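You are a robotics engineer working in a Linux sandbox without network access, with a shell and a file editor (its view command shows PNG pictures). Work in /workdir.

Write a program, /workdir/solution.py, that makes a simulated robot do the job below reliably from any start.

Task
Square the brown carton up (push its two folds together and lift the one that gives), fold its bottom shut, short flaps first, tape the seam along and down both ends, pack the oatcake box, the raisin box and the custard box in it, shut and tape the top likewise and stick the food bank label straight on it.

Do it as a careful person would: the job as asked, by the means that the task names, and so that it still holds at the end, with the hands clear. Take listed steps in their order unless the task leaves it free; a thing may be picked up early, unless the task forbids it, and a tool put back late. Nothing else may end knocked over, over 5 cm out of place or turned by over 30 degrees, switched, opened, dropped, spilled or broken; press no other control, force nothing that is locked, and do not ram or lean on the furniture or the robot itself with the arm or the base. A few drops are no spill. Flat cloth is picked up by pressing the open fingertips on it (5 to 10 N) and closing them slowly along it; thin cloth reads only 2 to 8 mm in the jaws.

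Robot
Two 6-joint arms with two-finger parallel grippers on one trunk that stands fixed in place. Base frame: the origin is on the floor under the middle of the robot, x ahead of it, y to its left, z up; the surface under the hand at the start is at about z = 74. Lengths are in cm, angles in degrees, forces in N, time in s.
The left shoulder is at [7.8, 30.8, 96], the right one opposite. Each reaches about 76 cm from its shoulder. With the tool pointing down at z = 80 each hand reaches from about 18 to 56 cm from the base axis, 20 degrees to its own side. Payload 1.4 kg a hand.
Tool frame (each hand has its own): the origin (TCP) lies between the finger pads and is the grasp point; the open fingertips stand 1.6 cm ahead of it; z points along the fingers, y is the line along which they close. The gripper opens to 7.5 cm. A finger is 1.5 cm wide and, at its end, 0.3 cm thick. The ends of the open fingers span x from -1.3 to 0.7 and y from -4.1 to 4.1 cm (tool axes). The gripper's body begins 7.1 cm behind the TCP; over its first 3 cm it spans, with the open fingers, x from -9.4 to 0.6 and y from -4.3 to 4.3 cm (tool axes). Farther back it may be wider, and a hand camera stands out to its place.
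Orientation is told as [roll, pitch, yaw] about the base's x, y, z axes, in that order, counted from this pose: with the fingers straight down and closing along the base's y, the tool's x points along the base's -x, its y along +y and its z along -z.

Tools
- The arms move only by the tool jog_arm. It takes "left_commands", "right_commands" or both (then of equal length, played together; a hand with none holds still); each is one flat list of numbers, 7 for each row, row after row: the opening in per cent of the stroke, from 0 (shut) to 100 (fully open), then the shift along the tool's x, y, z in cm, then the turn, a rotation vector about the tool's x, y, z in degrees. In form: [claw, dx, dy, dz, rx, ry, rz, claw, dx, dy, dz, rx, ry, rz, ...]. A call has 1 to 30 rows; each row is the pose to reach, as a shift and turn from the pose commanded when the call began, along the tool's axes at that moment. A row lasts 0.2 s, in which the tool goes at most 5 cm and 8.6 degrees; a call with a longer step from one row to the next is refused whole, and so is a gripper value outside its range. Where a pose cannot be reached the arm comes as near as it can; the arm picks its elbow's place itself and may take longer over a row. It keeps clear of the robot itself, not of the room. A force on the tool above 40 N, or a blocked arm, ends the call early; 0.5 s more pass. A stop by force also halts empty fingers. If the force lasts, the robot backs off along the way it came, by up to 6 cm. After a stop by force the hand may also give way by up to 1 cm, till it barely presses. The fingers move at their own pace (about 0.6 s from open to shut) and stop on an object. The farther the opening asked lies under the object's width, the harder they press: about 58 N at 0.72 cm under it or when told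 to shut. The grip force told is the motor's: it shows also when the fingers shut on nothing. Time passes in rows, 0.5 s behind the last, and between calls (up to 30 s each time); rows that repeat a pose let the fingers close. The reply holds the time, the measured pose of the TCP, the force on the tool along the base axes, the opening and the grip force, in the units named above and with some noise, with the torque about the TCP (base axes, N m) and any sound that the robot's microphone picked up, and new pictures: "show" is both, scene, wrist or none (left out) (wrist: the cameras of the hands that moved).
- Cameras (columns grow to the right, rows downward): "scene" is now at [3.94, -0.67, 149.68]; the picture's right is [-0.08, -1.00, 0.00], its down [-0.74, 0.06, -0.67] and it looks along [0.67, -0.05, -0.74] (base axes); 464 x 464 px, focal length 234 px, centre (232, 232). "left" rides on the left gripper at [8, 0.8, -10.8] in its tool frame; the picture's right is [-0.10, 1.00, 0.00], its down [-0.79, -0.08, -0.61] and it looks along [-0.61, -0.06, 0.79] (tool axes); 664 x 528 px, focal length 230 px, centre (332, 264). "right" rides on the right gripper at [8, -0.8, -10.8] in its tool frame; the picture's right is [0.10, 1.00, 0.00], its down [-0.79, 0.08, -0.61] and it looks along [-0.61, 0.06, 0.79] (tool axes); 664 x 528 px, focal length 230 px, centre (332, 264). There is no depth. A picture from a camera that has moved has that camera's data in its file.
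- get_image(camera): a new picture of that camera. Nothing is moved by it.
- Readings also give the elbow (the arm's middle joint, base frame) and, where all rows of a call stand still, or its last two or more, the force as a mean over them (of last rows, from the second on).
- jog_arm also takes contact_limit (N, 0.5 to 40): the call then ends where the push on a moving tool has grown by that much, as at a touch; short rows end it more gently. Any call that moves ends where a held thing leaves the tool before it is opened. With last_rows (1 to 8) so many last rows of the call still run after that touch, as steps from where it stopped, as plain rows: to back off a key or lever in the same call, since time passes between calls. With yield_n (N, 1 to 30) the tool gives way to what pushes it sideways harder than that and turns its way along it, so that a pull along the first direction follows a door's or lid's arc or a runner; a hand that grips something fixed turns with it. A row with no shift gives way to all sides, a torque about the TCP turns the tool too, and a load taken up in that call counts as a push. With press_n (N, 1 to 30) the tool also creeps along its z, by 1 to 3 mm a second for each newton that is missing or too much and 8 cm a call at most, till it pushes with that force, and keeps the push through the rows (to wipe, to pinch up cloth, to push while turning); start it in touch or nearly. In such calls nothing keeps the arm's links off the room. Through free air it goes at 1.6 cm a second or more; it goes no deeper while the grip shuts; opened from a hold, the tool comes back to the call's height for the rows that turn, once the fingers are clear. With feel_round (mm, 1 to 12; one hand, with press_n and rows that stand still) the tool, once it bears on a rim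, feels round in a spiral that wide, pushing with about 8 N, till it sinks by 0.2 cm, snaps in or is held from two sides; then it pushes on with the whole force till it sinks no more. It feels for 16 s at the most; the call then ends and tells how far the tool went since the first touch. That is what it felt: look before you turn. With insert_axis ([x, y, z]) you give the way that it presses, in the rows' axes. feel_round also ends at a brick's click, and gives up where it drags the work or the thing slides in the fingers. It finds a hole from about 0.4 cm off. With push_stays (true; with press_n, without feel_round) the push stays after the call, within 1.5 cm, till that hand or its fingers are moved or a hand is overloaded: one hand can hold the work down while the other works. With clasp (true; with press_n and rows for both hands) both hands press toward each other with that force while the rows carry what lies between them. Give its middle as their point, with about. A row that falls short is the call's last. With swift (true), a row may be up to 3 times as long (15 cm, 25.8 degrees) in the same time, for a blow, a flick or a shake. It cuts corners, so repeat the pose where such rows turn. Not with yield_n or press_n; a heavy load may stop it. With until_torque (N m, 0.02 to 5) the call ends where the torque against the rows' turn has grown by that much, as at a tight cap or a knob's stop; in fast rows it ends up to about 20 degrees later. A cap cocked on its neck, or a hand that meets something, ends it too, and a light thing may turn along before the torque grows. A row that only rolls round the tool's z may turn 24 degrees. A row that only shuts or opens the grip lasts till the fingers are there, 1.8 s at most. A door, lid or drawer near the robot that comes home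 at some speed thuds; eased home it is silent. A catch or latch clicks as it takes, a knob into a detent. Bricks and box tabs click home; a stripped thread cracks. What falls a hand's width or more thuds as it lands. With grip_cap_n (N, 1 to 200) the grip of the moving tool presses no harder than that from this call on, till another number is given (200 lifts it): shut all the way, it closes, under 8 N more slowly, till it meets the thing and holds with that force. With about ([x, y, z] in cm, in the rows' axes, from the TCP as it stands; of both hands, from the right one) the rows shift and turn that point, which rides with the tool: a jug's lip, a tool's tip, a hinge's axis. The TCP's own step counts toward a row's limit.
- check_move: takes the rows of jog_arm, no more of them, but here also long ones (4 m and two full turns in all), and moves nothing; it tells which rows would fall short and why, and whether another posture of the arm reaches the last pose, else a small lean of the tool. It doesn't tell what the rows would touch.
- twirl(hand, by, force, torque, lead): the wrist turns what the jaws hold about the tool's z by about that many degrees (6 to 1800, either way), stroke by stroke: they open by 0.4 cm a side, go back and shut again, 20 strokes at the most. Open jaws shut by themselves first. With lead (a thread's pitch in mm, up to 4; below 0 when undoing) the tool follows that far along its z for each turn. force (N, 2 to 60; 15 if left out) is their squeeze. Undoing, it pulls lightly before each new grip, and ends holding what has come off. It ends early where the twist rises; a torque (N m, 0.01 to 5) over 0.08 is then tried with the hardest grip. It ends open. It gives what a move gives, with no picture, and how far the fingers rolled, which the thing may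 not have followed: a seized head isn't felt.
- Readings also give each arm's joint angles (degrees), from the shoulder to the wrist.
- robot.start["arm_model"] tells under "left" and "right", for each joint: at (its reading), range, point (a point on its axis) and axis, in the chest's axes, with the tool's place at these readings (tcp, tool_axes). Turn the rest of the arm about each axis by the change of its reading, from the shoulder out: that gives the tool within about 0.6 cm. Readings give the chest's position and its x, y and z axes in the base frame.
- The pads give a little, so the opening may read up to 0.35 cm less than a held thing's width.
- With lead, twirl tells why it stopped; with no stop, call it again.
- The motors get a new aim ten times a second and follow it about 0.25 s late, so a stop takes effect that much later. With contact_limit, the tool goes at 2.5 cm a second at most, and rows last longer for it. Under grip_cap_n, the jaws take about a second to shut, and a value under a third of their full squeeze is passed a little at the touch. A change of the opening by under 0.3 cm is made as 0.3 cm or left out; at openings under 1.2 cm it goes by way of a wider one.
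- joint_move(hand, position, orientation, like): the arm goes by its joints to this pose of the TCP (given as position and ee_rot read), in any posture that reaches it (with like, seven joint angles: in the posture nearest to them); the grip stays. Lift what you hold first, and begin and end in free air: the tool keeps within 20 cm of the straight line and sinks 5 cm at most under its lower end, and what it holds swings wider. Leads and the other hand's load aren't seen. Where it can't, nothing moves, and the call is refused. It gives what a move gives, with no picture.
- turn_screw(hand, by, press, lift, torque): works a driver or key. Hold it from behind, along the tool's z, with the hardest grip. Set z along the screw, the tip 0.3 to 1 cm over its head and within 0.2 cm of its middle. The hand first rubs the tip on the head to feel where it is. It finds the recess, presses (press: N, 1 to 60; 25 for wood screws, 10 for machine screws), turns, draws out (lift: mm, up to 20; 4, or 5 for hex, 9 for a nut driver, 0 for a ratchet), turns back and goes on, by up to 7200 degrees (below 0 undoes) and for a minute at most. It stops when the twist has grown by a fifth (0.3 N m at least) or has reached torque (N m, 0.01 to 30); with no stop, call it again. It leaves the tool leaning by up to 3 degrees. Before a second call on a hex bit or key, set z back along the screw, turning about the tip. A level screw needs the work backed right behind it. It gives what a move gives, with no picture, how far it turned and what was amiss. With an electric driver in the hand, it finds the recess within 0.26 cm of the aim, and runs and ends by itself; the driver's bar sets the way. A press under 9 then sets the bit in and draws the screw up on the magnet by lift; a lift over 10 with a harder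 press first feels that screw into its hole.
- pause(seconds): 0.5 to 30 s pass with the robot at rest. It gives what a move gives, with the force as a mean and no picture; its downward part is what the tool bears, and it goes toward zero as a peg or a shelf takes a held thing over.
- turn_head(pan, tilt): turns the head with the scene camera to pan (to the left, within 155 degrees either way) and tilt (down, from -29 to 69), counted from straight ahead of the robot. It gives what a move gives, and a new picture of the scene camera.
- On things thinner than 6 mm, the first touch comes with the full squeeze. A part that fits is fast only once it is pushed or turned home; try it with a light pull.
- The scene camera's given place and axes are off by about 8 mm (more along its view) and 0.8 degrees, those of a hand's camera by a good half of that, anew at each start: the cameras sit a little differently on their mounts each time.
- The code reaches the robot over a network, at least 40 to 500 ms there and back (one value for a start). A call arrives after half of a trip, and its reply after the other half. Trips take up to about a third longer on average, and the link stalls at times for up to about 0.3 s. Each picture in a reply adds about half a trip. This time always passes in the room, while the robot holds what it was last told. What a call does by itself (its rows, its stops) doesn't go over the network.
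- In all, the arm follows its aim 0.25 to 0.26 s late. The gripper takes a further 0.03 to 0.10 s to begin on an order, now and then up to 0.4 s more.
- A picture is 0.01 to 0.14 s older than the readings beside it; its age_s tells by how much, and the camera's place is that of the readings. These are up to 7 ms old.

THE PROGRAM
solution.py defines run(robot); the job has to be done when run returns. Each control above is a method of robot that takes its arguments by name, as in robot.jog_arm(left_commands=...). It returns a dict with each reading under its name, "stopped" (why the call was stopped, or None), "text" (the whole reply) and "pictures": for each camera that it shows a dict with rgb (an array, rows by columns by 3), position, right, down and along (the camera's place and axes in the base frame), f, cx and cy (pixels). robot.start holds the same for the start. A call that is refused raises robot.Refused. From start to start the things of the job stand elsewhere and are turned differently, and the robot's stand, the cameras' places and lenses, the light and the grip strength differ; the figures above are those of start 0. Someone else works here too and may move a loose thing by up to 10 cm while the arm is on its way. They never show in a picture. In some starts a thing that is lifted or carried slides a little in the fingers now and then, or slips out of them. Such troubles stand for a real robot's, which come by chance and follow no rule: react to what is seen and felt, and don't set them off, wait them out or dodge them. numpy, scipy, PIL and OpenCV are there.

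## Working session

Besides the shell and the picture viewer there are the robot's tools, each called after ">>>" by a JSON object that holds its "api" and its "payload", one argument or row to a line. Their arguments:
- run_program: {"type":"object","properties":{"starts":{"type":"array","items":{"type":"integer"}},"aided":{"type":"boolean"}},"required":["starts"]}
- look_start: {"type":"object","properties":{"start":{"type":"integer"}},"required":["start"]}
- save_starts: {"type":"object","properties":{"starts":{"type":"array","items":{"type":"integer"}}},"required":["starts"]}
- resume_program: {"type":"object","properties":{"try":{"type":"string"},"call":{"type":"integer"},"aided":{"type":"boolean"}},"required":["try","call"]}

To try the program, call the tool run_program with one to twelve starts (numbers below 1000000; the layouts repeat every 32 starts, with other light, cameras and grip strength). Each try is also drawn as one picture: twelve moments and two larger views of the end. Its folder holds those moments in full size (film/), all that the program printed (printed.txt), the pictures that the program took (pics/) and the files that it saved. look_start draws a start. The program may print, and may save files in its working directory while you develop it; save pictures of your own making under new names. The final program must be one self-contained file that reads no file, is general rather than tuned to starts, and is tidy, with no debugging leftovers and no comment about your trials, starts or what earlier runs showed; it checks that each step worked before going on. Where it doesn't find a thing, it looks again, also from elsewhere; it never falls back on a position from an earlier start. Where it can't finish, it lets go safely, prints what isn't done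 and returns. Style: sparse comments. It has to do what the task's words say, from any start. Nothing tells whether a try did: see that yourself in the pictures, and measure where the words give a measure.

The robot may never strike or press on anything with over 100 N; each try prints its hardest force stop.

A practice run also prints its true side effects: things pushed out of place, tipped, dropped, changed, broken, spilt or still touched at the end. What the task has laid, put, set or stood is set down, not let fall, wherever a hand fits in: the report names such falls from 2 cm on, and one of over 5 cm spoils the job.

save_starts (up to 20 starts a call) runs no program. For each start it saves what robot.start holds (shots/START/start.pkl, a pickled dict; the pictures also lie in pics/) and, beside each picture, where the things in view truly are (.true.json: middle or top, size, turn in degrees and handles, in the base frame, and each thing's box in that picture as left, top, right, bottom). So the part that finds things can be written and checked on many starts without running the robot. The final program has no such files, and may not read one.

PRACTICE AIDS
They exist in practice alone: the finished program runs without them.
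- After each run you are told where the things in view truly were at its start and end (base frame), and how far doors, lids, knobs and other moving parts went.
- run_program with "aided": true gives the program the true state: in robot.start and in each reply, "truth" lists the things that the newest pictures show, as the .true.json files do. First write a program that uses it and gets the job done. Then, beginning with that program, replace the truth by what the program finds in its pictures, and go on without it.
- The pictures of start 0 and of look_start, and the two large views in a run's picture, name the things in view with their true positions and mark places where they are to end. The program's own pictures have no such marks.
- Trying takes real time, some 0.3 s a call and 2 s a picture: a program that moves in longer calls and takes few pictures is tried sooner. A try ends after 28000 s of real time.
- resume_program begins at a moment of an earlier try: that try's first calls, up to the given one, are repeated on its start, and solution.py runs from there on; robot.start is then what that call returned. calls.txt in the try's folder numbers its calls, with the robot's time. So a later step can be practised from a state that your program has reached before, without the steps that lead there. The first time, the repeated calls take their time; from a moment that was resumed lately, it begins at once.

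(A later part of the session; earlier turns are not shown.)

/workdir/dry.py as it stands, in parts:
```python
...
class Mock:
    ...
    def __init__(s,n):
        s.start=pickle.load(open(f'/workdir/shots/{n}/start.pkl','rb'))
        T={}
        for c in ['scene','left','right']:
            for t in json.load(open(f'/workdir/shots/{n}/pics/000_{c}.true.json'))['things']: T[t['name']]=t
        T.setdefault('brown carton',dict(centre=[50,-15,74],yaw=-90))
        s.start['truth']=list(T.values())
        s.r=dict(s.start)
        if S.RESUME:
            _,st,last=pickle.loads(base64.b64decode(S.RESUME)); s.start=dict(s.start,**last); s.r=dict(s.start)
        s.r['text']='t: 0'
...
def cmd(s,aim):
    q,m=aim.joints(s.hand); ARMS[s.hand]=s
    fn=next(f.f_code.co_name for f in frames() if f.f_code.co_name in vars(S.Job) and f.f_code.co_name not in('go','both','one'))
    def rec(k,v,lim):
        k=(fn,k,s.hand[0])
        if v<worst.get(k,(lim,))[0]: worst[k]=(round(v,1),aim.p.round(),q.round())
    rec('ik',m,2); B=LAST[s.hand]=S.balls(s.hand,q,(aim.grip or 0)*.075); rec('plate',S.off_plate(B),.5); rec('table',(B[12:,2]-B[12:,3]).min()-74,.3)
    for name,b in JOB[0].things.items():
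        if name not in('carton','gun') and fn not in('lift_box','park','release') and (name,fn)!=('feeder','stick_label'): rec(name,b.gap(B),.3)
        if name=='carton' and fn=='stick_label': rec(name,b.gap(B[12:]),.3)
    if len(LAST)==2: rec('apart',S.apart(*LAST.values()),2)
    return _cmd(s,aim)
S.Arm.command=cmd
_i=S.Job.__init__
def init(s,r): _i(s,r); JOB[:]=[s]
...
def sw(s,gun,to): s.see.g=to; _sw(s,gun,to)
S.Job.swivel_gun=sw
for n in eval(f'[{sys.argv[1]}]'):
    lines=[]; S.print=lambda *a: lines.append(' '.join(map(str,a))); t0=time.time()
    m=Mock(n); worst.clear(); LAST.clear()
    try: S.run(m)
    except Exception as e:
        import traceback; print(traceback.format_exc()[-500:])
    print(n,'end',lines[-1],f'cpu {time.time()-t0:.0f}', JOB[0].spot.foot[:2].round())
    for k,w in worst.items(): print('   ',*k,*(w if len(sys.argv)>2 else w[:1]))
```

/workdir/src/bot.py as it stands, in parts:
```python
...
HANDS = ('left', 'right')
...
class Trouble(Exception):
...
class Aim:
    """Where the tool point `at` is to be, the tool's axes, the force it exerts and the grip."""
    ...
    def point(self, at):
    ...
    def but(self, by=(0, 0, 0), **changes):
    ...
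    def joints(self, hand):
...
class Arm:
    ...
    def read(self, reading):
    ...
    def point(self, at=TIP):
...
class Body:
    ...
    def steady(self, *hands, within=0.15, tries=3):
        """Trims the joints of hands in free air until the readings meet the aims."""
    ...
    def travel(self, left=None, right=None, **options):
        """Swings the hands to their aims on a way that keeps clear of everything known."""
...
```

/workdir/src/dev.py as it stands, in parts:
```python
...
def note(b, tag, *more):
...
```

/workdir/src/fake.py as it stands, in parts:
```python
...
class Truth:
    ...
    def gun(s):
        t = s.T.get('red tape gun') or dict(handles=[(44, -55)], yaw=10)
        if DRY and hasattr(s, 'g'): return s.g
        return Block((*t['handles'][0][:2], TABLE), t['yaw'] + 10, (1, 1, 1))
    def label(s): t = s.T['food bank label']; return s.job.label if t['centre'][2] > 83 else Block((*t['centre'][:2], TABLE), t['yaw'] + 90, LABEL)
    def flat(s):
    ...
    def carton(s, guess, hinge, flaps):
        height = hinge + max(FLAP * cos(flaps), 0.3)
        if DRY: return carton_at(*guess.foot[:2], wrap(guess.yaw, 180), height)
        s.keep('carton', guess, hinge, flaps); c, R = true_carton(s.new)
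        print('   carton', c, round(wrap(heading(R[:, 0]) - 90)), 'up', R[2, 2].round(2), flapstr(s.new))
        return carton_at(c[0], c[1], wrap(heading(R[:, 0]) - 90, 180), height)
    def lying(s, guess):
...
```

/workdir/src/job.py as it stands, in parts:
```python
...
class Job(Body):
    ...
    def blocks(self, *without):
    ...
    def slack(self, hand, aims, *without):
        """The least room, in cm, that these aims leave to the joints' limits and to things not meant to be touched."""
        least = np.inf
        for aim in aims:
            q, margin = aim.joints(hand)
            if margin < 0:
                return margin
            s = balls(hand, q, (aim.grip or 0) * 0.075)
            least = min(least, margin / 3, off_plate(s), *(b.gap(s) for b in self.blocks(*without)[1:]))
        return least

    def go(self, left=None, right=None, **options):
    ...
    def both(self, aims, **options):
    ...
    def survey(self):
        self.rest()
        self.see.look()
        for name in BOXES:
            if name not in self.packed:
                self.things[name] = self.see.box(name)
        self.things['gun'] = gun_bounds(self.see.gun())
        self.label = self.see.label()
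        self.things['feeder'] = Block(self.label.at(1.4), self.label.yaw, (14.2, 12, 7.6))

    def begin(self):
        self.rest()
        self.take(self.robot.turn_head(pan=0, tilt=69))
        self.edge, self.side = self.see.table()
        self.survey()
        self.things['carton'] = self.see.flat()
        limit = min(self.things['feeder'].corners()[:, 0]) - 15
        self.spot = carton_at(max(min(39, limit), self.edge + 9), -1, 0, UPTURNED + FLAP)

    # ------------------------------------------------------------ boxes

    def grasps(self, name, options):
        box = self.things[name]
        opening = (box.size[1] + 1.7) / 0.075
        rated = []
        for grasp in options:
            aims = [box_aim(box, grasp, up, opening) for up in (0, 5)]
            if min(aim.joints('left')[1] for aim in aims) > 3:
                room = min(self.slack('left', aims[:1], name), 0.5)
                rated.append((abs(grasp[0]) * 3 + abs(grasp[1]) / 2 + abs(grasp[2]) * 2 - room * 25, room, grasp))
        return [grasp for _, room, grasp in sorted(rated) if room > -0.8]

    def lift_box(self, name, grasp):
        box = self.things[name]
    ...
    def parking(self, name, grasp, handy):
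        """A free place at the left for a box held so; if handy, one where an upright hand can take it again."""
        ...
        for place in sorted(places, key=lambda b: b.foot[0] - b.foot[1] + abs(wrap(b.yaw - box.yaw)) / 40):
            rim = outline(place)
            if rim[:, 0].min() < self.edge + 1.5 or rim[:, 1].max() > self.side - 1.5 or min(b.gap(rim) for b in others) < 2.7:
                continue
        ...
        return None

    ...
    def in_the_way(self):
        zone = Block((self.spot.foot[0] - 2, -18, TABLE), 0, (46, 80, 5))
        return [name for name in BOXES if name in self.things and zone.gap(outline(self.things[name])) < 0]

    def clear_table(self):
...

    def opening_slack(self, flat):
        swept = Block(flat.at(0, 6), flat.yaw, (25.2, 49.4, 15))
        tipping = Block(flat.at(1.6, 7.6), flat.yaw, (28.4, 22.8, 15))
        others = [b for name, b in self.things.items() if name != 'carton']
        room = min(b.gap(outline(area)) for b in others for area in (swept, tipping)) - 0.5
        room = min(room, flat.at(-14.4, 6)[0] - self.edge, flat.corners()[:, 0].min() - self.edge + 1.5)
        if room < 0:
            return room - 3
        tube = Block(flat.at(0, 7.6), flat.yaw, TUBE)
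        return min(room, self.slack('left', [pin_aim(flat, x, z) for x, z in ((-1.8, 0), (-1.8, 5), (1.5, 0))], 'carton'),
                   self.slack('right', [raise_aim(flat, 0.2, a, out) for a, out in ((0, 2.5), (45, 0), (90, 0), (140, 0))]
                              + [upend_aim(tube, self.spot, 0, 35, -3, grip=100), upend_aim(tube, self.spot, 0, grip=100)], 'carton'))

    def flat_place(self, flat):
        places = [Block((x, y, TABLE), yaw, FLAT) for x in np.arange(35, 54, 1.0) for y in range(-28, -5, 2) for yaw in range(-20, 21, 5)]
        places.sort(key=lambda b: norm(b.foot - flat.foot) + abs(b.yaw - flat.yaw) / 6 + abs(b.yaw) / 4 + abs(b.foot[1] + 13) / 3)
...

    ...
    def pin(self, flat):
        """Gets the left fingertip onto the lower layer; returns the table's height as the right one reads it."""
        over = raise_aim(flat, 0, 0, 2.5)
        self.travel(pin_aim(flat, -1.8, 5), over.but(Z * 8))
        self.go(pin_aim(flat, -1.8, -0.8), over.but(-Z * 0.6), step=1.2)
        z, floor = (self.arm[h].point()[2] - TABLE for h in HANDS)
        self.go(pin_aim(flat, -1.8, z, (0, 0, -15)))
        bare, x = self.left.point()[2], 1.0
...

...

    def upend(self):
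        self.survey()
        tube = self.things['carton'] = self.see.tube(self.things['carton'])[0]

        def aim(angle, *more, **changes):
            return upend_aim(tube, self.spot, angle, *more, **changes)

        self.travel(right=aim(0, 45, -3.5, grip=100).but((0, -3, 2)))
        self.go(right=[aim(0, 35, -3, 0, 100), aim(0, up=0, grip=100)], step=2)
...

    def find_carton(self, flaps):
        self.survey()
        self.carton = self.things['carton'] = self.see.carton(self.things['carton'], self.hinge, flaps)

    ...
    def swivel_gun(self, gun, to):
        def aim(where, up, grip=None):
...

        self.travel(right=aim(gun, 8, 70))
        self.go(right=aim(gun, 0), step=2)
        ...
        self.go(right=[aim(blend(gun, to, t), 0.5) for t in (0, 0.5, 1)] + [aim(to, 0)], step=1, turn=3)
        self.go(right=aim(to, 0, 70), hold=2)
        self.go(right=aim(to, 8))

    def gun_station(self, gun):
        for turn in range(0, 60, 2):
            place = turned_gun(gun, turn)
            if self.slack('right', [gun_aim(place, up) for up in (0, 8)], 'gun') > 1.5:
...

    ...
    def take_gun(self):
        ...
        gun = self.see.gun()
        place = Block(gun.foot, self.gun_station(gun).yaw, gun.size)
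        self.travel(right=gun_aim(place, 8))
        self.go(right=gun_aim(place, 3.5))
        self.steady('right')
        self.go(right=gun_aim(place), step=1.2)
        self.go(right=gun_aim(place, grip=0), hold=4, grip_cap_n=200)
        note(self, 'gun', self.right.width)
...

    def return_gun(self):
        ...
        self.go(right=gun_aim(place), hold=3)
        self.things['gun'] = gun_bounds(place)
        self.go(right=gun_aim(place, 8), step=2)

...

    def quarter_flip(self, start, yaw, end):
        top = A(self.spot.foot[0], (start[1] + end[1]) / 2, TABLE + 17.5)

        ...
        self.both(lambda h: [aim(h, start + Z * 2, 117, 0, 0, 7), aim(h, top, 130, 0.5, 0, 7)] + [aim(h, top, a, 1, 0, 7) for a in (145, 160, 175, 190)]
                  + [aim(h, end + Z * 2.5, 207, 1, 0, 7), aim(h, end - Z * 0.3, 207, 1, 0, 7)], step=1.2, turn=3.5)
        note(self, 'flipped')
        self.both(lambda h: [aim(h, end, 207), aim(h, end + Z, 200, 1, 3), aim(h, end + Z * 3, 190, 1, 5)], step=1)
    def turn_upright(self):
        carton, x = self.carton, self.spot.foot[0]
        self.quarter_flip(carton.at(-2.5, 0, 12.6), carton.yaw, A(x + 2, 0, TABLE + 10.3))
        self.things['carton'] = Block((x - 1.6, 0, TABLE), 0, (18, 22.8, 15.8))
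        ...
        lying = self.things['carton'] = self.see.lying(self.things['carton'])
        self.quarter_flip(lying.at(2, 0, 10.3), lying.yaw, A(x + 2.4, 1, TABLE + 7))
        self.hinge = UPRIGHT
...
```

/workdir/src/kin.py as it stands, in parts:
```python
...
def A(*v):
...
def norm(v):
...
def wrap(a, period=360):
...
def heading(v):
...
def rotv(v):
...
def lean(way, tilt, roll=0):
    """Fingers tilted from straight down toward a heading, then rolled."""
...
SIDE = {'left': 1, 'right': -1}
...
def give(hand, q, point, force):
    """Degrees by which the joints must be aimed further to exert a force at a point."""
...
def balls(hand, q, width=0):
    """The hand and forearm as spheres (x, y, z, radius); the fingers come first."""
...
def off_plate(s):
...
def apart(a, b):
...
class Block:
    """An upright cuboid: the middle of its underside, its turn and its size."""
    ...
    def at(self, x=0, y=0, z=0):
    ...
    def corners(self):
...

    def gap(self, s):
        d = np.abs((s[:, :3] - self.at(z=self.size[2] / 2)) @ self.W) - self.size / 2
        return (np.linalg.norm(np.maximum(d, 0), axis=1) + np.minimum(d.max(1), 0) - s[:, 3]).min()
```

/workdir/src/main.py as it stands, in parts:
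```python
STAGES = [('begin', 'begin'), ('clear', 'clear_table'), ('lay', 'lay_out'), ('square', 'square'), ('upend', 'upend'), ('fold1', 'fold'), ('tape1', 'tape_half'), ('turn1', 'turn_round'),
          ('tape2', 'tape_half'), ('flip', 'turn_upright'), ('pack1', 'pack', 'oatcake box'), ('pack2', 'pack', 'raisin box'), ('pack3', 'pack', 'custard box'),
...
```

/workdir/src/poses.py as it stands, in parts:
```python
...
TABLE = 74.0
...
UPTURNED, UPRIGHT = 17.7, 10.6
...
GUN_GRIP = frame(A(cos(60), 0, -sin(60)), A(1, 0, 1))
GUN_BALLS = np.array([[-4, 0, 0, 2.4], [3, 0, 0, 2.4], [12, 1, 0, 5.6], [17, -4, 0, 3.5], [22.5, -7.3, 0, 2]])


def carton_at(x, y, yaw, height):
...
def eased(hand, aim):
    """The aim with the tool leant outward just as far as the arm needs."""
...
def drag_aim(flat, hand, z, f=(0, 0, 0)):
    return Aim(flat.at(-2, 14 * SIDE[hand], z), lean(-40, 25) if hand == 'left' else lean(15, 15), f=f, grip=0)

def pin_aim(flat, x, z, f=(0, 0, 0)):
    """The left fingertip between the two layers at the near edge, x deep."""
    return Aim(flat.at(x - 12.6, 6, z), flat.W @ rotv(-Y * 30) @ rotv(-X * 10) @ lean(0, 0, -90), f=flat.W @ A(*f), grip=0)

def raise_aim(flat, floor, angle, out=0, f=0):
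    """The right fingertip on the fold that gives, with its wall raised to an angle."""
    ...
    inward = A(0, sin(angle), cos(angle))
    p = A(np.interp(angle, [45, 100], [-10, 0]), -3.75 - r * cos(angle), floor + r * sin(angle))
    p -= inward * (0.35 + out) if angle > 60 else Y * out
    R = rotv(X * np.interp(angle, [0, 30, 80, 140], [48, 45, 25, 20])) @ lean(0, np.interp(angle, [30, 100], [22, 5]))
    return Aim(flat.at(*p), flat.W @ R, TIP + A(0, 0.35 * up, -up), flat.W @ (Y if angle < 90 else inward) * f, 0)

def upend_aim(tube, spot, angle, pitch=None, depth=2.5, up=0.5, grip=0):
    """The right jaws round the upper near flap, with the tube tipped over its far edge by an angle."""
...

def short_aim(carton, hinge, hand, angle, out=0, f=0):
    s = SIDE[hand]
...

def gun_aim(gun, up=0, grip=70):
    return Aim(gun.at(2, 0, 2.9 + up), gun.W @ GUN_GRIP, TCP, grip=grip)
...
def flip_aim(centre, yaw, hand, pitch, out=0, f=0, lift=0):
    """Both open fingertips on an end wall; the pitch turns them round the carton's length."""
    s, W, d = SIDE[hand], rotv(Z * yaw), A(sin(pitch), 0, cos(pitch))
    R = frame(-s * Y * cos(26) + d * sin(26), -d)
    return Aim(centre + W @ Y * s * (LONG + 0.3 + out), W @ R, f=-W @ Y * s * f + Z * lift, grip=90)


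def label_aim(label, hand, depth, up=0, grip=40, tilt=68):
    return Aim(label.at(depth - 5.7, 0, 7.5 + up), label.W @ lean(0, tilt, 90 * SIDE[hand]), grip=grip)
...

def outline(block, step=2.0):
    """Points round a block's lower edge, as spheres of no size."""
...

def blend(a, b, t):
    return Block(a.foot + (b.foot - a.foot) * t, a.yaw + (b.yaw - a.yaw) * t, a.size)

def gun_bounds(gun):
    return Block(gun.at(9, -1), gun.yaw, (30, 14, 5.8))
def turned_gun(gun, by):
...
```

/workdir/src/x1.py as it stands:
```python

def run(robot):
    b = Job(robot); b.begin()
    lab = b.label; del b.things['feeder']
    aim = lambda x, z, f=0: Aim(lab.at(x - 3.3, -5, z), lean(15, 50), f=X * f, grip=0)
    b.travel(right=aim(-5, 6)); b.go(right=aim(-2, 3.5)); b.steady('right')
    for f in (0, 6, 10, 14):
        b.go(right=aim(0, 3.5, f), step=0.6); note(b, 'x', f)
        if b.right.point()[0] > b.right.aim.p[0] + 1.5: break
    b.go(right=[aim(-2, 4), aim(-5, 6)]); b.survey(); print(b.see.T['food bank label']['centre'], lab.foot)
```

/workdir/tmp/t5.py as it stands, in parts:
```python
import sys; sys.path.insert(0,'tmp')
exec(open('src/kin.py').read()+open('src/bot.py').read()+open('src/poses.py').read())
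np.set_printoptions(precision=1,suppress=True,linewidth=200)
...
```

```bash
cd /workdir && python3 - <<'E'
import re
p=open('src/poses.py').read()
p=p.replace('''    return Aim(flat.at(x - 12.6, 6, z), flat.W @ rotv(-Y * 30) @ rotv(-X * 10) @ lean(0, 0, -90), f=flat.W @ A(*f), grip=0)''',
'''    pitch = np.interp(flat.at(-12.6, 6)[0], [27, 32], [22, 30])
    return Aim(flat.at(x - 12.6, 6, z), flat.W @ rotv(-Y * pitch) @ rotv(-X * 10) @ lean(0, 0, -90), f=flat.W @ A(*f), grip=0)''')
p=p.replace('''    R = rotv(X * np.interp(angle, [0, 30, 80, 140], [48, 45, 25, 20])) @ lean(0, np.interp(angle, [30, 100], [22, 5]))''',
'''    forward = np.interp(flat.at(-10, -18.7)[0], [30, 38], [0, 22])
    R = rotv(X * np.interp(angle, [0, 30, 80, 140], [48, 45, 25, 20])) @ lean(0, np.interp(angle, [30, 100], [forward, 5]))''')
p=p.replace('''def label_aim(''','''def feeder_aim(label, hand, by, f=0):
    return Aim(label.at(-3.3, 5 * SIDE[hand], 3.5) + X * by, lean(-32 * SIDE[hand] + label.yaw / 2, 52), f=X * f, grip=0)


def label_aim(''')
p=p.replace('''lean(-40, 25) if hand == 'left' else lean(15, 15), f=f, grip=0)''','''lean(-40, 25) if hand == 'left' else lean(15, 15), f=f, grip=0)''')
p=p.replace('''    return Aim(flat.at(-2, 14 * SIDE[hand], z), lean(-40, 25) if hand == 'left' else lean(15, 15), f=f, grip=0)''',
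'''    return eased(hand, Aim(flat.at(-2, 14 * SIDE[hand], z), lean(-40, 25) if hand == 'left' else lean(15, 15), f=f, grip=0))''')
open('src/poses.py','w').write(p)
j=open('src/job.py').read()
j=j.replace('''            s = balls(hand, q, (aim.grip or 0) * 0.075)
            least = min(least, margin / 3, off_plate(s), *(b.gap(s) for b in self.blocks(*without)[1:]))''',
'''            s = balls(hand, q, (aim.grip or 0) * 0.075)
            asked = balls(hand, q + give(hand, q, aim.p, aim.f)) if aim.f.any() else s
            least = min(least, margin / 3, off_plate(s), off_plate(asked), *(b.gap(s) for b in self.blocks(*without)[1:]))''')
j=j.replace('''        self.things['carton'] = self.see.flat()
        limit =''','''        self.things['carton'] = self.see.flat()

    def make_room(self):
        """Eases the label feeder back a little where it leaves the carton too little room."""
        label, by = self.label, min(56 - self.things['feeder'].corners()[:, 0].min(), 3.8)
        if by > 1:
            del self.things['feeder']
            self.travel(*(feeder_aim(label, h, -4).but(Z * 2) for h in HANDS))
            self.both(lambda h: feeder_aim(label, h, -1.5))
            self.steady(*HANDS)
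            self.both(lambda h: feeder_aim(label, h, 0.4), step=0.6)
            touch = {h: self.arm[h].point()[0] - feeder_aim(label, h, 0).p[0] for h in HANDS}
            self.both(lambda h: [feeder_aim(label, h, touch[h] + d, 6) for d in (0, by)], step=0.5)
            note(self, 'feeder', 'food bank label')
            self.both(lambda h: [feeder_aim(label, h, by), feeder_aim(label, h, -4).but(Z * 2)], step=1.5)
            self.things['feeder'] = Block(label.at(1.4) + X * by, label.yaw, (14.2, 12, 7.6))
            self.survey()
        limit =''')
j=j.replace('''zone = Block((self.spot.foot[0] - 2, -18, TABLE), 0, (46, 80, 5))''','''zone = Block((38, -14.5, TABLE), 0, (46, 80, 5))''')
j=j.replace('''[pin_aim(flat, x, z) for x, z in ((-1.8, 0), (-1.8, 5), (1.5, 0))]''','''[pin_aim(flat, x, 0, (0, 0, -f)) for x, f in ((-1.6, 0), (-1.6, 11), (1, 22))]''')
j=j.replace('pin_aim(flat, -1.8,','pin_aim(flat, -1.6,').replace('(0, 0, -15)','(0, 0, -11)')
open('src/job.py','w').write(j)
m=open('src/main.py').read()
m=m.replace("('lay', 'lay_out')","('room', 'make_room'), ('lay', 'lay_out')")
open('src/main.py','w').write(m)
d=open('dry.py').read()
d=d.replace("dict(centre=[50,-15,74],yaw=-90)","dict(name='brown carton',centre=[46,-17,74],yaw=-90)")
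d=d.replace("rec('plate',S.off_plate(B),.5)","rec('plate',min(S.off_plate(B),S.off_plate(S.balls(s.hand,q+S.give(s.hand,q,aim.p,aim.f)))),.5)")
d=d.replace("S.Job.swivel_gun=sw","""S.Job.swivel_gun=sw
_mr=S.Job.make_room
def mr(s):
    by=min(56-s.things['feeder'].corners()[:,0].min(),3.8)
    if by>1: t=s.see.T['food bank label']; t['centre']=[t['centre'][0]+by,*t['centre'][1:]]
    _mr(s)
S.Job.make_room=mr""")
d=d.replace("JOB[0].spot.foot[:2].round())","getattr(JOB[0],'spot',S.Block((0,0,0),0,(0,0,0))).foot[:2].round(),FL)")
d=d.replace("_i=S.Job.__init__","FL=[]\n_pin=S.Job.pin\ndef pin(s,flat): FL[:]=[*flat.foot[:2].round(),round(flat.yaw),round(s.opening_slack(flat),1)]; FL[:]=map(float,FL); return _pin(s,flat)\nS.Job.pin=pin\n_i=S.Job.__init__")
open('dry.py','w').write(d)
E
grep -n "pin" dry.py | head; python3 mk.py until=upend; python3 dry.py 27,17,25,2,1,5,8 v
```

```text
26:                if 'pin' in fn and h=='left' and a.f[2]<-10 and a.p[2]>73.4: s.r[h+'_position'][2]+=0
50:_pin=S.Job.pin
51:def pin(s,flat): FL[:]=[*flat.foot[:2].round(),round(flat.yaw),round(s.opening_slack(flat),1)]; FL[:]=map(float,FL); return _pin(s,flat)
52:S.Job.pin=pin
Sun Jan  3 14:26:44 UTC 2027
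27 end upend 152.8 cpu 8 [39. -1.] [44.0, -6.0, -5.0, 1.1]
17 end upend 179.4 cpu 8 [37. -1.] [37.0, -22.0, 5.0, -2.9]
    pin plate l -3.7 [ 22. -17.  73.] [ 79.  62.  66.  38. 110. -10.]
    square plate l -1.5 [ 22. -14.  78.] [ 78.  49.  80.  38. 110. -11.]
    upend ik r -15.3 [ 26. -15.  89.] [ 60.  -8. 190. -73. 112. -72.]
    upend plate r -1.0 [ 23. -16.  89.] [ 73. -64. 182.   2. 120. -58.]
25 end upend 174.6 cpu 8 [39. -1.] [38.0, -6.0, 0.0, -1.6]
    pin plate l -1.6 [24.  0. 73.] [ 71.  33. 126.   4. 107. -24.]
    square apart r 1.2 [38. -1. 84.] [33. 33. 95. 36. 76. 36.]
    square plate l -0.2 [26.  0. 74.] [ 67.  33. 124.   4. 106. -28.]
    upend plate r -0.4 [22.  2. 89.] [ 84.   6. 145. -20. 131. -41.]
2 end upend 172.8 cpu 10 [39. -1.] [40.0, -10.0, 5.0, -0.5]
    pin plate l -0.9 [25. -5. 73.] [ 71.  42. 108.  15. 109. -18.]
    square apart r 1.9 [40. -5. 84.] [27. 33. 94. 40. 73. 25.]
    upend plate r 0.1 [24. -4. 89.] [ 77.  -8. 160. -27. 122. -50.]
1 end upend 166.7 cpu 3 [43. -1.] [50.0, -12.0, 0.0, 1.8]
    upend ik r -24.7 [50. -1. 97.] [ 29.  62.  14.  89.  64. -57.]
5 end upend 179.7 cpu 8 [39. -1.] [46.0, -20.0, 15.0, -0.3]
    upend ik r -4.4 [ 33. -16.  89.] [ 25. -13. 179. -54.  69. -86.]
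8 end upend 175.8 cpu 8 [39. -1.] [41.0, -10.0, 20.0, -1.0]
    pin plate l -1.0 [26. -9. 73.] [ 73.  52.  87.  31. 112.  -1.]
    square plate l -0.3 [25. -8. 76.] [ 73.  47.  90.  33. 112.  -1.]
    upend ik r -1.1 [27. -7. 89.] [ 58.  -6. 176. -59.  95. -75.]
    upend plate r 0.5 [24. -8. 89.] [ 63. -30. 174. -24.  97. -67.]
```

```bash
cd /workdir && cp -r src src_bak1 && python3 - <<'E'
import re
p=open('src/poses.py').read()
a=p.index('def upend_aim'); b=p.index('def short_aim'); p=p[:a]+p[b:]
open('src/poses.py','w').write(p)
j=open('src/job.py').read()
a=j.index('    def opening_slack'); b=j.index('    def flat_place')
j=j[:a]+'''    def opening_slack(self, flat):
        swept = outline(Block(flat.at(0, 6), flat.yaw, (25.2, 49.4, 15)))
        room = min(b.gap(swept) for name, b in self.things.items() if name != 'carton')
        room = min(room, flat.at(-14, 6)[0] - self.edge, flat.corners()[:, 0].min() - self.edge + 2)
        if room < 0:
            return room - 3
        aims = {'left': [pin_aim(flat, x, 0, (0, 0, -f)) for x, f in ((-1.6, 0), (-1.6, 11), (1, 22))],
                'right': [raise_aim(flat, 0.2, a, out) for a, out in ((0, 2.5), (45, 0), (90, 0), (140, 0))]}
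        return min(room, *(self.slack(h, aims[h] + [flip_aim(flat.at(0, 7.6, 10.3), flat.yaw, h, 117, out) for out in (0, 2)], 'carton')
                           for h in HANDS))

'''+j[b:]
a=j.index('    def upend'); b=j.index('    def find_carton')
j=j[:a]+'''    def upend(self):
        self.survey()
        tube = self.things['carton'] = self.see.tube(self.things['carton'])[0]
        self.quarter_flip(tube.at(0, 0, 10.3), tube.yaw, self.spot.at(2.4, 0, 12.6))
        self.hinge, self.things['carton'] = UPTURNED, self.spot
        self.find_carton(0)

'''+j[b:]
open('src/job.py','w').write(j)
E
python3 mk.py until=upend; python3 dry.py 27,17,25,2,1,5,8 v
```

```text
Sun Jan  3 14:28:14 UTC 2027
27 end upend 148.7 cpu 3 [39. -1.] [44.0, -6.0, -10.0, 1.7]
    square apart r 1.8 [45. -0. 83.] [29. 44. 77. 42. 78. 42.]
17 end upend 179.7 cpu 7 [37. -1.] [53.0, -18.0, -20.0, 1.0]
    drag feeder l -3.6 [56. -4. 74.] [34. 75. 38. 39. 87. -5.]
    square apart r 1.0 [ 55. -13.  83.] [12. 55. 58. 52. 76. 35.]
    quarter_flip ik l -2.2 [61.  4. 86.] [ 7. 92. 14. 36. 16. 67.]
25 end upend 171.9 cpu 5 [39. -1.] [40.0, -6.0, -5.0, -0.0]
    pin plate l -0.5 [26.  1. 73.] [ 66.  32. 130.  -2. 105. -34.]
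    square apart r 0.8 [40. -1. 84.] [31. 35. 91. 38. 77. 39.]
2 end upend 168.1 cpu 8 [39. -1.] [43.0, -10.0, 5.0, 0.6]
    pin plate l 0.4 [28. -5. 73.] [ 69.  43. 107.  11. 112. -22.]
1 end upend 160.7 cpu 2 [43. -1.] [52.0, -12.0, 0.0, 2.6]
5 end upend 171.3 cpu 4 [39. -1.] [46.0, -12.0, 10.0, 0.8]
8 end upend 172.1 cpu 4 [39. -1.] [38.0, -6.0, -5.0, -2.2]
    pin plate l -1.6 [24.  1. 73.] [ 69.  31. 131.  -0. 105. -31.]
    pin plate r -1.1 [ 26. -26.  73.] [-23.  40. 133.  26.  45. -26.]
    square plate r -1.2 [ 26. -24.  74.] [-18.  37. 137.  20.  44. -18.]
    square apart r 0.5 [38. -1. 84.] [33. 32. 96. 35. 77. 40.]
    square plate l 0.0 [25.  2. 76.] [ 68.  25. 132.   4. 104. -32.]
    quarter_flip ik r 0.4 [ 38. -10.  84.] [  5.  47. 150. -88.  35.  98.]
```

```bash
cd /workdir && python3 - <<'E'
p=open('src/poses.py').read()
p=p.replace('''def blend(a, b, t):''','''def spacing(a, b):
    return min(a.gap(outline(b)), b.gap(outline(a)))


def blend(a, b, t):''')
open('src/poses.py','w').write(p)
j=open('src/job.py').read()
j=j.replace('''        swept = outline(Block(flat.at(0, 6), flat.yaw, (25.2, 49.4, 15)))
        room = min(b.gap(swept) for name, b in self.things.items() if name != 'carton')''','''        swept = Block(flat.at(0, 6), flat.yaw, (25.2, 49.4, 15))
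        room = min(spacing(b, swept) for name, b in self.things.items() if name != 'carton')''')
j=j.replace("min(56 - self.things","min(58 - self.things").replace("        if by > 1:\n","        if by > 1.5:\n")
open('src/job.py','w').write(j)
d=open('dry.py').read()
d=d.replace("by=min(56-","by=min(58-").replace("if by>1:","if by>1.5:")
open('dry.py','w').write(d)
open('src/x1.py','w').write('''
def run(robot):
    b = Job(robot); b.begin(); b.clear_table(); b.make_room(); flat = b.things['carton']
    swept = Block(flat.at(0, 6), flat.yaw, (25.2, 49.4, 15))
    sys.stdout.write(str(({n: round(spacing(x, swept),1) for n, x in b.things.items()}, flat.at(-14, 6)[0] - b.edge))+'\\n')
    for n in b.things:
        sys.stdout.write(n+str([round(b.things[n].gap(balls('right', a.joints('right')[0])),1) for a in [raise_aim(flat, 0.2, a, out) for a, out in ((0, 2.5), (45, 0), (90, 0), (140, 0))]+[flip_aim(flat.at(0, 7.6, 10.3), flat.yaw, 'right', 117, 2)]])+'\\n')
    print(b.opening_slack(flat))
''')
E
python3 mk.py x1; python3 dry.py 27 v; python3 mk.py until=upend; python3 dry.py 17,25,2,8,18,22 v
```

```text
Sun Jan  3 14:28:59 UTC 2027
({'gun': np.float64(1.8), 'feeder': np.float64(6.5), 'carton': np.float64(-1.0), 'raisin box': np.float64(16.1), 'oatcake box': np.float64(12.7), 'custard box': np.float64(20.6)}, np.float64(2.9750810378327373))
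gun[np.float64(-2.5), np.float64(9.0), np.float64(18.0), np.float64(22.8), np.float64(3.7)]
feeder[np.float64(47.0), np.float64(40.8), np.float64(28.7), np.float64(18.2), np.float64(29.2)]
carton[np.float64(2.3), np.float64(8.0), np.float64(12.2), np.float64(7.7), np.float64(3.5)]
raisin box[np.float64(67.9), np.float64(60.8), np.float64(52.4), np.float64(41.9), np.float64(54.2)]
oatcake box[np.float64(64.5), np.float64(57.4), np.float64(48.3), np.float64(37.2), np.float64(49.9)]
custard box[np.float64(73.4), np.float64(66.3), np.float64(56.0), np.float64(45.0), np.float64(57.6)]
27 end -2.502056499833756 cpu 1 [39. -1.] []
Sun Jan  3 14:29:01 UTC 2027
17 end upend 173.9 cpu 10 [37. -1.] [36.0, -22.0, 0.0, -0.5]
    pin plate l -3.4 [ 22. -16.  73.] [ 79.  57.  76.  32. 109. -15.]
    pin plate r -0.5 [ 26. -43.  73.] [-48.  57.  95.  67.  60. -59.]
    square plate r -0.9 [ 26. -41.  76.] [-44.  49. 104.  63.  58. -55.]
    square plate l -2.1 [ 22. -12.  78.] [ 78.  45.  88.  32. 109. -16.]
    quarter_flip ik l -3.6 [37.  4. 92.] [ 14.  24. 124.  13.  27. 122.]
25 end upend 171.9 cpu 9 [39. -1.] [40.0, -6.0, -5.0, -0.0]
    pin plate l -0.5 [26.  1. 73.] [ 66.  32. 130.  -2. 105. -34.]
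    square apart r 0.8 [40. -1. 84.] [31. 35. 91. 38. 77. 39.]
2 end upend 169.7 cpu 13 [39. -1.] [43.0, -6.0, 0.0, 0.7]
    pin plate l 0.5 [29.  0. 73.] [ 65.  36. 124.  -1. 110. -31.]
8 end TROUBLE upend no free way for the arms 144.9 cpu 9 [39. -1.] [41.0, -6.0, -10.0, -0.2]
    pin plate r -0.6 [ 27. -25.  73.] [-22.  39. 136.  18.  43. -17.]
    pin plate l 0.0 [28.  2. 73.] [ 63.  30. 135.  -9. 104. -42.]
    square plate r -0.5 [ 28. -25.  74.] [-20.  38. 137.  17.  43. -15.]
    square apart r 0.9 [42. -0. 83.] [31. 38. 88. 37. 78. 44.]
18 end upend 173.5 cpu 12 [39. -1.] [44.0, -6.0, 10.0, 1.0]
22 end upend 171.1 cpu 11 [39. -1.] [45.0, -6.0, 10.0, 1.3]
```

```bash
cd /workdir && python3 - <<'E'
k=open('src/kin.py').read()
k=k.replace('''    def gap(self, s):
        d = np.abs(''','''    def rim(self):
        """Points round the lower edge, as spheres of no size."""
        c = self.corners()[:4] + Z
        points = np.vstack([np.linspace(a, b, int(norm(b - a) / 2) + 2) for a, b in zip(c, np.roll(c, 1, 0))])
        return np.column_stack([points, np.zeros(len(points))])

    def gap(self, s):
        d = np.abs(''')
open('src/kin.py','w').write(k)
p=open('src/poses.py').read()
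a=p.index('def outline'); b=p.index('def spacing'); p=p[:a]+p[b:]
p=p.replace("min(a.gap(outline(b)), b.gap(outline(a)))","min(a.gap(b.rim()), b.gap(a.rim()))")
a=p.index('def gun_bounds')
p=p[:a].rstrip()+'\n'
p=p.replace('''GUN_BALLS = np.array([[-4, 0, 0, 2.4], [3, 0, 0, 2.4], [12, 1, 0, 5.6], [17, -4, 0, 3.5], [22.5, -7.3, 0, 2]])
''','''GUN_BALLS = np.array([[-4, 0, 0, 2.2], [0, 0, 0, 2.2], [4, 0, 0, 2.2], [12, 1, 0, 5.6], [17, -4, 0, 3.5], [22.5, -7.3, 0, 2]])


class Gun(Block):
    """The tape gun lying on its side, told by the middle of its handle."""

    def __init__(self, foot, yaw):
        super().__init__(foot, yaw, (0, 0, 0))

    def rim(self):
        return np.array([[*self.at(x, y, 2.9), r] for x, y, _, r in GUN_BALLS])

    def gap(self, s):
        return apart(self.rim(), s)

    def turned(self, by):
        return Gun(self.at(9.5) - rotv(Z * (self.yaw + by)) @ X * 9.5, self.yaw + by)
''')
p=p.replace("np.interp(angle, [45, 100], [-10, 0])","np.interp(angle, [45, 100], [-10, 1.5])").replace("[forward, 5]","[forward, 2]")
open('src/poses.py','w').write(p)
import re
j=open('src/job.py').read()
j=j.replace("outline(place)","place.rim()").replace("outline(self.things[name])","self.things[name].rim()")
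j=j.replace("gun_bounds(self.see.gun())","self.see.gun()").replace("gun_bounds(place)","place").replace("turned_gun(gun, ","gun.turned(")
j=j.replace("Block(gun.foot, self.gun_station(gun).yaw, gun.size)","Gun(gun.foot, self.gun_station(gun).yaw)")
j=j.replace("                return margin\n","                return margin - 10\n")
j=j.replace("(start[1] + end[1]) / 2","(start[1] + 3 * end[1]) / 4").replace("range(-28, -5, 2)","range(-26, -3, 2)")
open('src/job.py','w').write(j)
f=open('src/fake.py').read()
f=f.replace("Block((*t['handles'][0][:2], TABLE), t['yaw'] + 10, (1, 1, 1))","Gun((*t['handles'][0][:2], TABLE), t['yaw'] + 10)")
open('src/fake.py','w').write(f)
E
python3 mk.py until=upend; python3 dry.py 27,17,25,2,8,18,22 v
```

```text
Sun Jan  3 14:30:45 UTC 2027
27 end upend 147.1 cpu 2 [39. -1.] [45.0, -8.0, 0.0, 1.7]
17 end upend 172.3 cpu 11 [37. -1.] [39.0, -8.0, 0.0, -0.6]
    pin plate l -1.2 [25. -2. 73.] [ 70.  36. 120.   7. 107. -24.]
25 end upend 172.5 cpu 10 [39. -1.] [41.0, -6.0, -5.0, 0.1]
    pin plate l -0.2 [27.  1. 73.] [ 65.  32. 130.  -4. 106. -35.]
2 end upend 169.5 cpu 13 [39. -1.] [43.0, -4.0, 10.0, 0.8]
8 end upend 174.1 cpu 10 [39. -1.] [42.0, -4.0, -5.0, 0.5]
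    pin plate l 0.2 [28.  3. 73.] [ 63.  31. 134.  -8. 106. -38.]
18 end upend 173.7 cpu 13 [39. -1.] [44.0, -6.0, 10.0, 1.0]
22 end upend 173.2 cpu 11 [39. -1.] [45.0, -14.0, 5.0, 1.4]
```

```bash
cd /workdir && python3 mk.py; python3 dry.py 27 v; python3 mk.py until=tape1 loud=pin,rest,flipped,short,held,gun,wall,up,top
```

```text
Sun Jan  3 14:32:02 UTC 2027
27 end label 847.5 cpu 9 [39. -1.] [45.0, -8.0, 0.0, 1.7]
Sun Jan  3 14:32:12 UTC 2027
```

>>> {"api": "run_program", "payload": {
  "starts": [27],
  "aided": true
}}

```text
start 27: the program ran to its end; ended at 272 s after 130 calls; force stops 0; side effects: wj carton back is still touched; wj gun is still touched; picture: runs/060_start27/film.png
truly, at the start (base frame, cm): brown carton middle [43.8, -4.0, 74.2], turned -91.0 degrees; oatcake box middle [36.5, 20.0, 76.0], turned -87.0 degrees; brown carton inside top [39.3, -3.9, 81.8], turned -91.0 degrees; raisin box middle [46.7, 25.9, 75.8], turned 72.0 degrees; custard box middle [58.1, 17.8, 76.1], turned 4.0 degrees; food bank label middle [69.0, 10.0, 81.5], turned -90.0 degrees; brown carton front bottom flap middle [34.9, -3.8, 74.2], turned to 0.0 degrees (shut 90.0, open 0.0); brown carton left bottom flap middle [35.3, -0.3, 74.8], turned to 0.0 degrees (shut 90.0, open 0.0); brown carton back bottom flap middle [34.7, -18.8, 75.1], turned to 0.0 degrees (shut 90.0, open 0.0); brown carton left wall middle [43.8, -0.4, 74.8], turned to 2.0 degrees (shut 90.0, open 0.0); brown carton back wall middle [43.6, -18.9, 75.1], turned to 178.0 degrees (shut 90.0, open 0.0); brown carton front top flap middle [52.6, -4.1, 74.2], turned to 0.0 degrees (shut 90.0, open 0.0); brown carton left top flap middle [52.3, -0.5, 74.8],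 turned to 0.0 degrees (shut 90.0, open 0.0); brown carton back top flap middle [52.5, -19.1, 75.1], turned to 0.0 degrees (shut 90.0, open 0.0); red tape gun middle [53.4, -39.6, 76.9], turned 10.0 degrees
truly, at the end (base frame, cm): brown carton middle [33.3, -0.4, 74.2], turned -97.0 degrees; oatcake box middle [40.2, 38.5, 76.0], turned -89.0 degrees; brown carton inside top [28.9, 0.1, 81.9], turned -97.0 degrees; raisin box middle [31.3, 40.6, 75.8], turned 91.0 degrees; custard box middle [52.2, 42.6, 76.1], turned 0.0 degrees; food bank label middle [69.0, 10.0, 81.5], turned -90.0 degrees; brown carton back wall middle [33.4, -0.2, 89.5], turned to 89.2 degrees (shut 90.0, open 0.0); brown carton left wall middle [34.7, 10.8, 81.9], turned to 90.8 degrees (shut 90.0, open 0.0); red tape gun middle [53.8, -37.3, 76.9], turned 39.0 degrees; brown carton back bottom flap middle [24.5, 0.9, 89.6], turned to -0.5 degrees (shut 90.0, open 0.0); brown carton left bottom flap middle [26.2, 11.8, 81.9], turned to 0.2 degrees (shut 90.0, open 0.0); brown carton back top flap middle [42.2, -1.2, 89.4], turned to 1.5 degrees (shut 90.0, open 0.0); brown carton left top flap middle [43.1, 9.9, 81.9], turned to -1.4 degrees (shut 90.0, open 0.0); brown carton front bottom flap middle [24.5, 0.7, 74.2], turned to 0.1 degrees (shut 90.0, open 0.0); brown carton front top flap middle [42.2, -1.4, 74.3], turned to 1.3 degrees (shut 90.0, open 0.0); brown carton right bottom flap middle [23.6, -10.3, 81.9], turned to 1.4 degrees (shut 90.0, open 0.0)
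truly, parts that move: brown carton front bottom flap turns from 90 (shut) to 0 (open) degrees: 0 at the start, -2.7 to 0.1 on the way, 0.1 at the end; brown carton left bottom flap turns from 90 (shut) to 0 (open) degrees: 0 at the start, 0 to 0.2 on the way, 0.2 at the end; brown carton back bottom flap turns from 90 (shut) to 0 (open) degrees: 0 at the start, -1.3 to 0 on the way, -0.5 at the end; brown carton left wall turns from 90 (shut) to 0 (open) degrees: 2 at the start, 2 to 135 on the way, 90.8 at the end; brown carton back wall turns from 90 (shut) to 0 (open) degrees: 178 at the start, 45 to 178 on the way, 89.2 at the end; brown carton front top flap turns from 90 (shut) to 0 (open) degrees: 0 at the start, 0 to 5.4 on the way, 1.3 at the end; brown carton left top flap turns from 90 (shut) to 0 (open) degrees: 0 at the start, -1.4 to 1.3 on the way, -1.4 at the end; brown carton back top flap turns from 90 (shut) to 0 (open) degrees: 0 at the start, 0 to 4.7 on the way, 1.5 at the end
begin 5.6
clear 68.6
room 68.6
lay 82.8
[pin t99] 0.22 Le[-0.5 0.1 -0.3] Re[0.1 0.2 0.4] lw=2
[rest t125] 91.4 Le[-0.5 0.3 -0.5] Re[-0. -0. -0.3] lw=91
square 129.9
[flipped t153] Le[0.7 -1.2 4.2] Re[1.1 1.5 4.1] btf=5 ftf=5 lw=92
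   carton [33.3 -0.2 81.9] -7 up -0.0 lw=91
upend 158.6
[short t188] Le[0. -0. -0.1] Re[-0.1 -0.1 -0.3] lw=91
   carton [33.4 -0.3 81.9] -7 up 0.0 lw=91
fold1 223.3
[held t264] Le[-0.7 1.4 -1.8] lw=91
[gun t272] 0.0 Le[-0.3 1.3 -1.9] Re[1.9 -0.3 2.7] lw=91
TROUBLE tape1 missed the tape gun 271.7
```

```bash
cd /workdir && cat runs/060*/full.txt | head -20; grep -n "" runs/060*/calls.txt | sed -n 84,100p
```

```text
[pin t99] 0.22 Le[-0.5 0.1 -0.3] Re[0.1 0.2 0.4] lw=2
[bent t113] Le[-0.5 0.3 -0.5] Re[-0.2 0.4 0.6] lw=135
[rest t125] 91.4 Le[-0.5 0.3 -0.5] Re[-0. -0. -0.3] lw=91
[clasp t144] Le[-0.2 -0.3 0.1] Re[-0.3 0.3 0. ] lw=89
[flipped t153] Le[0.7 -1.2 4.2] Re[1.1 1.5 4.1] btf=5 ftf=5 lw=92
[short bent t172] Le[-0.5 0.8 2.2] Re[-0.3 1.2 2.1] lw=96
[short t188] Le[0. -0. -0.1] Re[-0.1 -0.1 -0.3] lw=91
[long t199] 8 -1.0 -2.9 Le[1.1 0.1 0.4] Re[-2.7 0.3 -1.3] lw=91
[long t200] 16 -0.6 -2.2 Le[0.7 0.1 0.1] Re[-2.  0. -1.1] lw=91
[long t201] 28 -0.4 -2.4 Le[0.5 0.2 -0.1] Re[-2. -0.1 -1.5] lw=91
[long t202] 42 -0.4 -2.4 Le[0.3 0.4 -0.4] Re[-1.8 -0.4 -1.6] lw=91
[long t203] 58 -0.7 -2.4 Le[-0.  0.5 -0.9] Re[-1.6 -0.5 -1.9] lw=91
[long t204] 74 -1.1 -2.1 Le[-0.4 0.7 -1.2] Re[-1.2 -0.7 -1.9] lw=91
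[long t205] 90 -1.5 -1.6 Le[-0.7 0.7 -1.5] Re[-0.8 -0.8 -1.6] lw=91
[held t264] Le[-0.7 1.4 -1.8] lw=91
[gun t272] 0.0 Le[-0.3 1.3 -1.9] Re[1.9 -0.3 2.7] lw=91
84:84 172.5 s jog_arm
85:85 185.2 s pause
86:86 186.8 s jog_arm
87:87 188.3 s jog_arm
88:88 193.9 s jog_arm
89:89 194.8 s jog_arm
90:90 195.6 s jog_arm
91:91 196.4 s jog_arm
92:92 197.7 s jog_arm
93:93 198.8 s jog_arm
94:94 199.6 s jog_arm
95:95 200.6 s jog_arm
96:96 201.7 s jog_arm
97:97 202.7 s jog_arm
98:98 203.7 s jog_arm
99:99 204.7 s jog_arm
100:100 215.3 s pause
```

View /workdir/runs/060_start27/film.png

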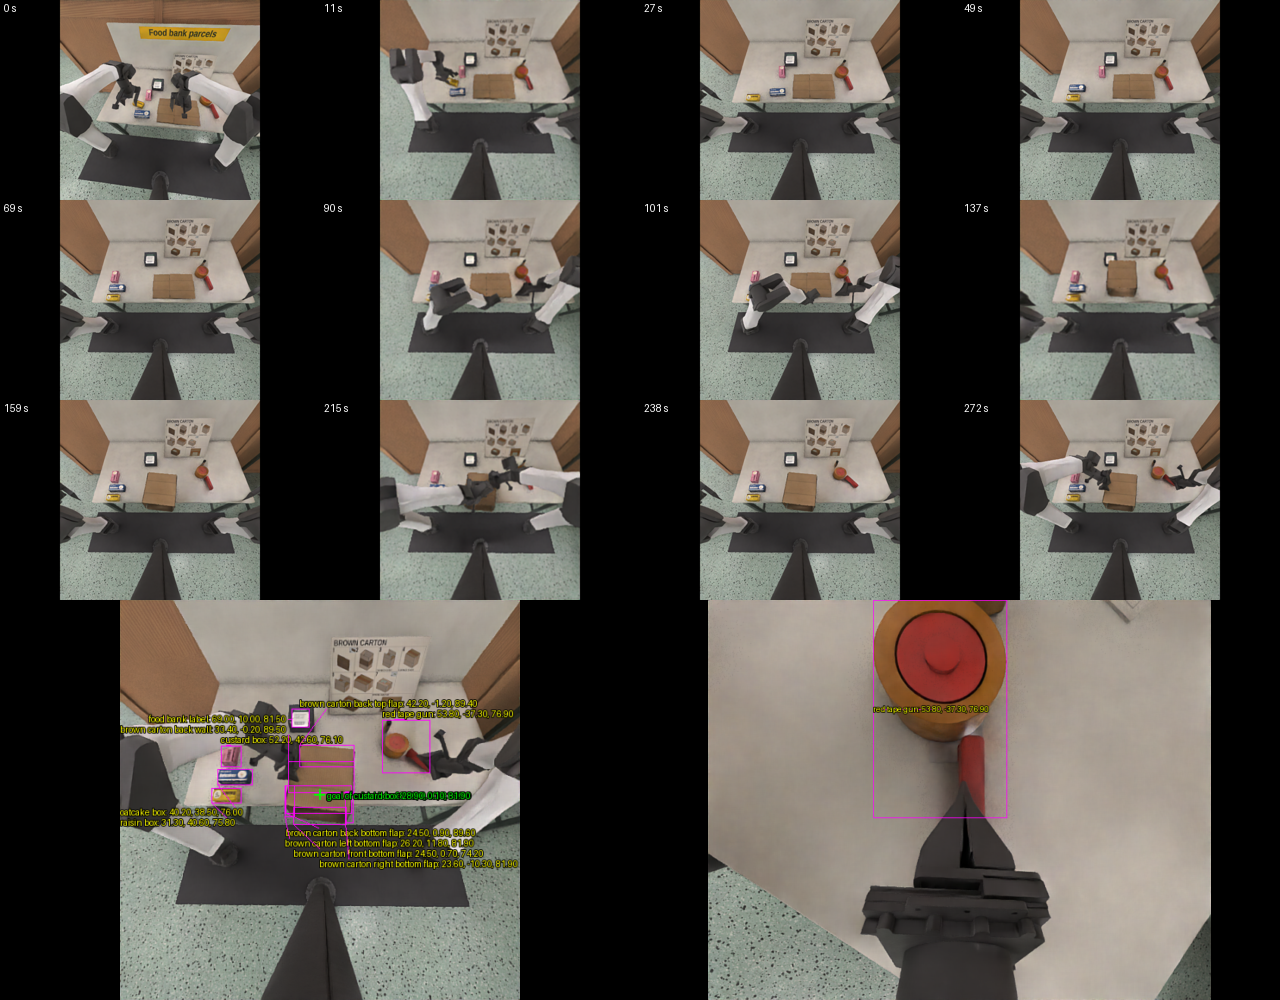

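```bash
cd /workdir && python3 - <<'E'
p=open('src/poses.py').read()
p=p.replace('''"""Both open fingertips on an end wall; the pitch turns them round the carton's length."""''','''"""A shut fingertip on an end wall; the pitch turns it round the carton's length."""''')
p=p.replace("f=-W @ Y * s * f + Z * lift, grip=90)","f=-W @ Y * s * f + Z * lift, grip=0)")
p=p.replace("def gun_aim(gun, up=0, grip=70)","def gun_aim(gun, up=0, grip=100)")
open('src/poses.py','w').write(p)
j=open('src/job.py').read()
j=j.replace("flip_aim(flat.at(0, 7.6, 10.3)","flip_aim(flat.at(-2.7, 7.6, 9)")
j=j.replace("self.quarter_flip(tube.at(0, 0, 10.3), tube.yaw, self.spot.at(2.4, 0, 12.6))","self.quarter_flip(tube.at(-2.7, 0, 9), tube.yaw, self.spot.at(1.1, 0, 15.3), 19.5)")
j=j.replace("def quarter_flip(self, start, yaw, end):","def quarter_flip(self, start, yaw, end, height):").replace("TABLE + 17.5)","TABLE + height)")
j=j.replace("self.quarter_flip(carton.at(-2.5, 0, 12.6), carton.yaw, A(x + 2, 0, TABLE + 10.3))","self.quarter_flip(carton.at(-3, 0, 12.6), carton.yaw, A(x + 2, 0, TABLE + 10.9), 18.5)")
j=j.replace("self.quarter_flip(lying.at(2, 0, 10.3), lying.yaw, A(x + 2.4, 1, TABLE + 7))","self.quarter_flip(lying.at(1.2, 0, 9.3), lying.yaw, A(x + 1.4, 1, TABLE + 7.8), 15)")
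j=j.replace("aim(h, end + Z * 2.5, 207, 1, 0, 7)","aim(h, end + Z * 2, 207, 1, 0, 7)")
j=j.replace("self.go(right=gun_aim(place), step=1.2)\n        self.go(right=gun_aim(place, grip=0), hold=4, grip_cap_n=200)","self.go(right=gun_aim(place), step=1.2, show='wrist')\n        note(self, 'gun', self.right.width)\n        self.go(right=gun_aim(place, grip=0), hold=4, grip_cap_n=200)")
j=j.replace("self.go(right=gun_aim(place, 3.5))","self.go(right=gun_aim(place, 3.5), show='wrist')")
j=j.replace("aim(gun, 8, 70)","aim(gun, 8, 100)").replace("aim(to, 0, 70)","aim(to, 0, 100)")
j=j.replace("step=1.2, turn=3.5)\n        note(self, 'flipped')","step=1.2, turn=3.5, show='scene')\n        note(self, 'flipped')")
j=j.replace("        self.carton = self.things['carton'] = self.see.carton(","        self.carton = self.things['carton'] = self.see.carton(")
open('src/job.py','w').write(j)
f=open('src/fake.py').read()
f=f.replace("        return carton_at(c[0], c[1], wrap(heading(R[:, 0]) - 90, 180), height)","        if abs(R[2, 2]) < 0.95: raise Trouble('carton not standing')\n        return carton_at(c[0], c[1], wrap(heading(R[:, 0]) - 90, 180), height)")
open('src/fake.py','w').write(f)
E
python3 mk.py 060@square until=tape1 loud=pin,rest,flipped,short,held,gun,wall,up,top;  python3 dry.py 27 v
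```

```text
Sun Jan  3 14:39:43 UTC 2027
resume 060_start27 call ['67', '129.9', 's', 'jog_arm'] 129.9
27 end tape1 296.3 cpu 2 [39. -1.] []
```

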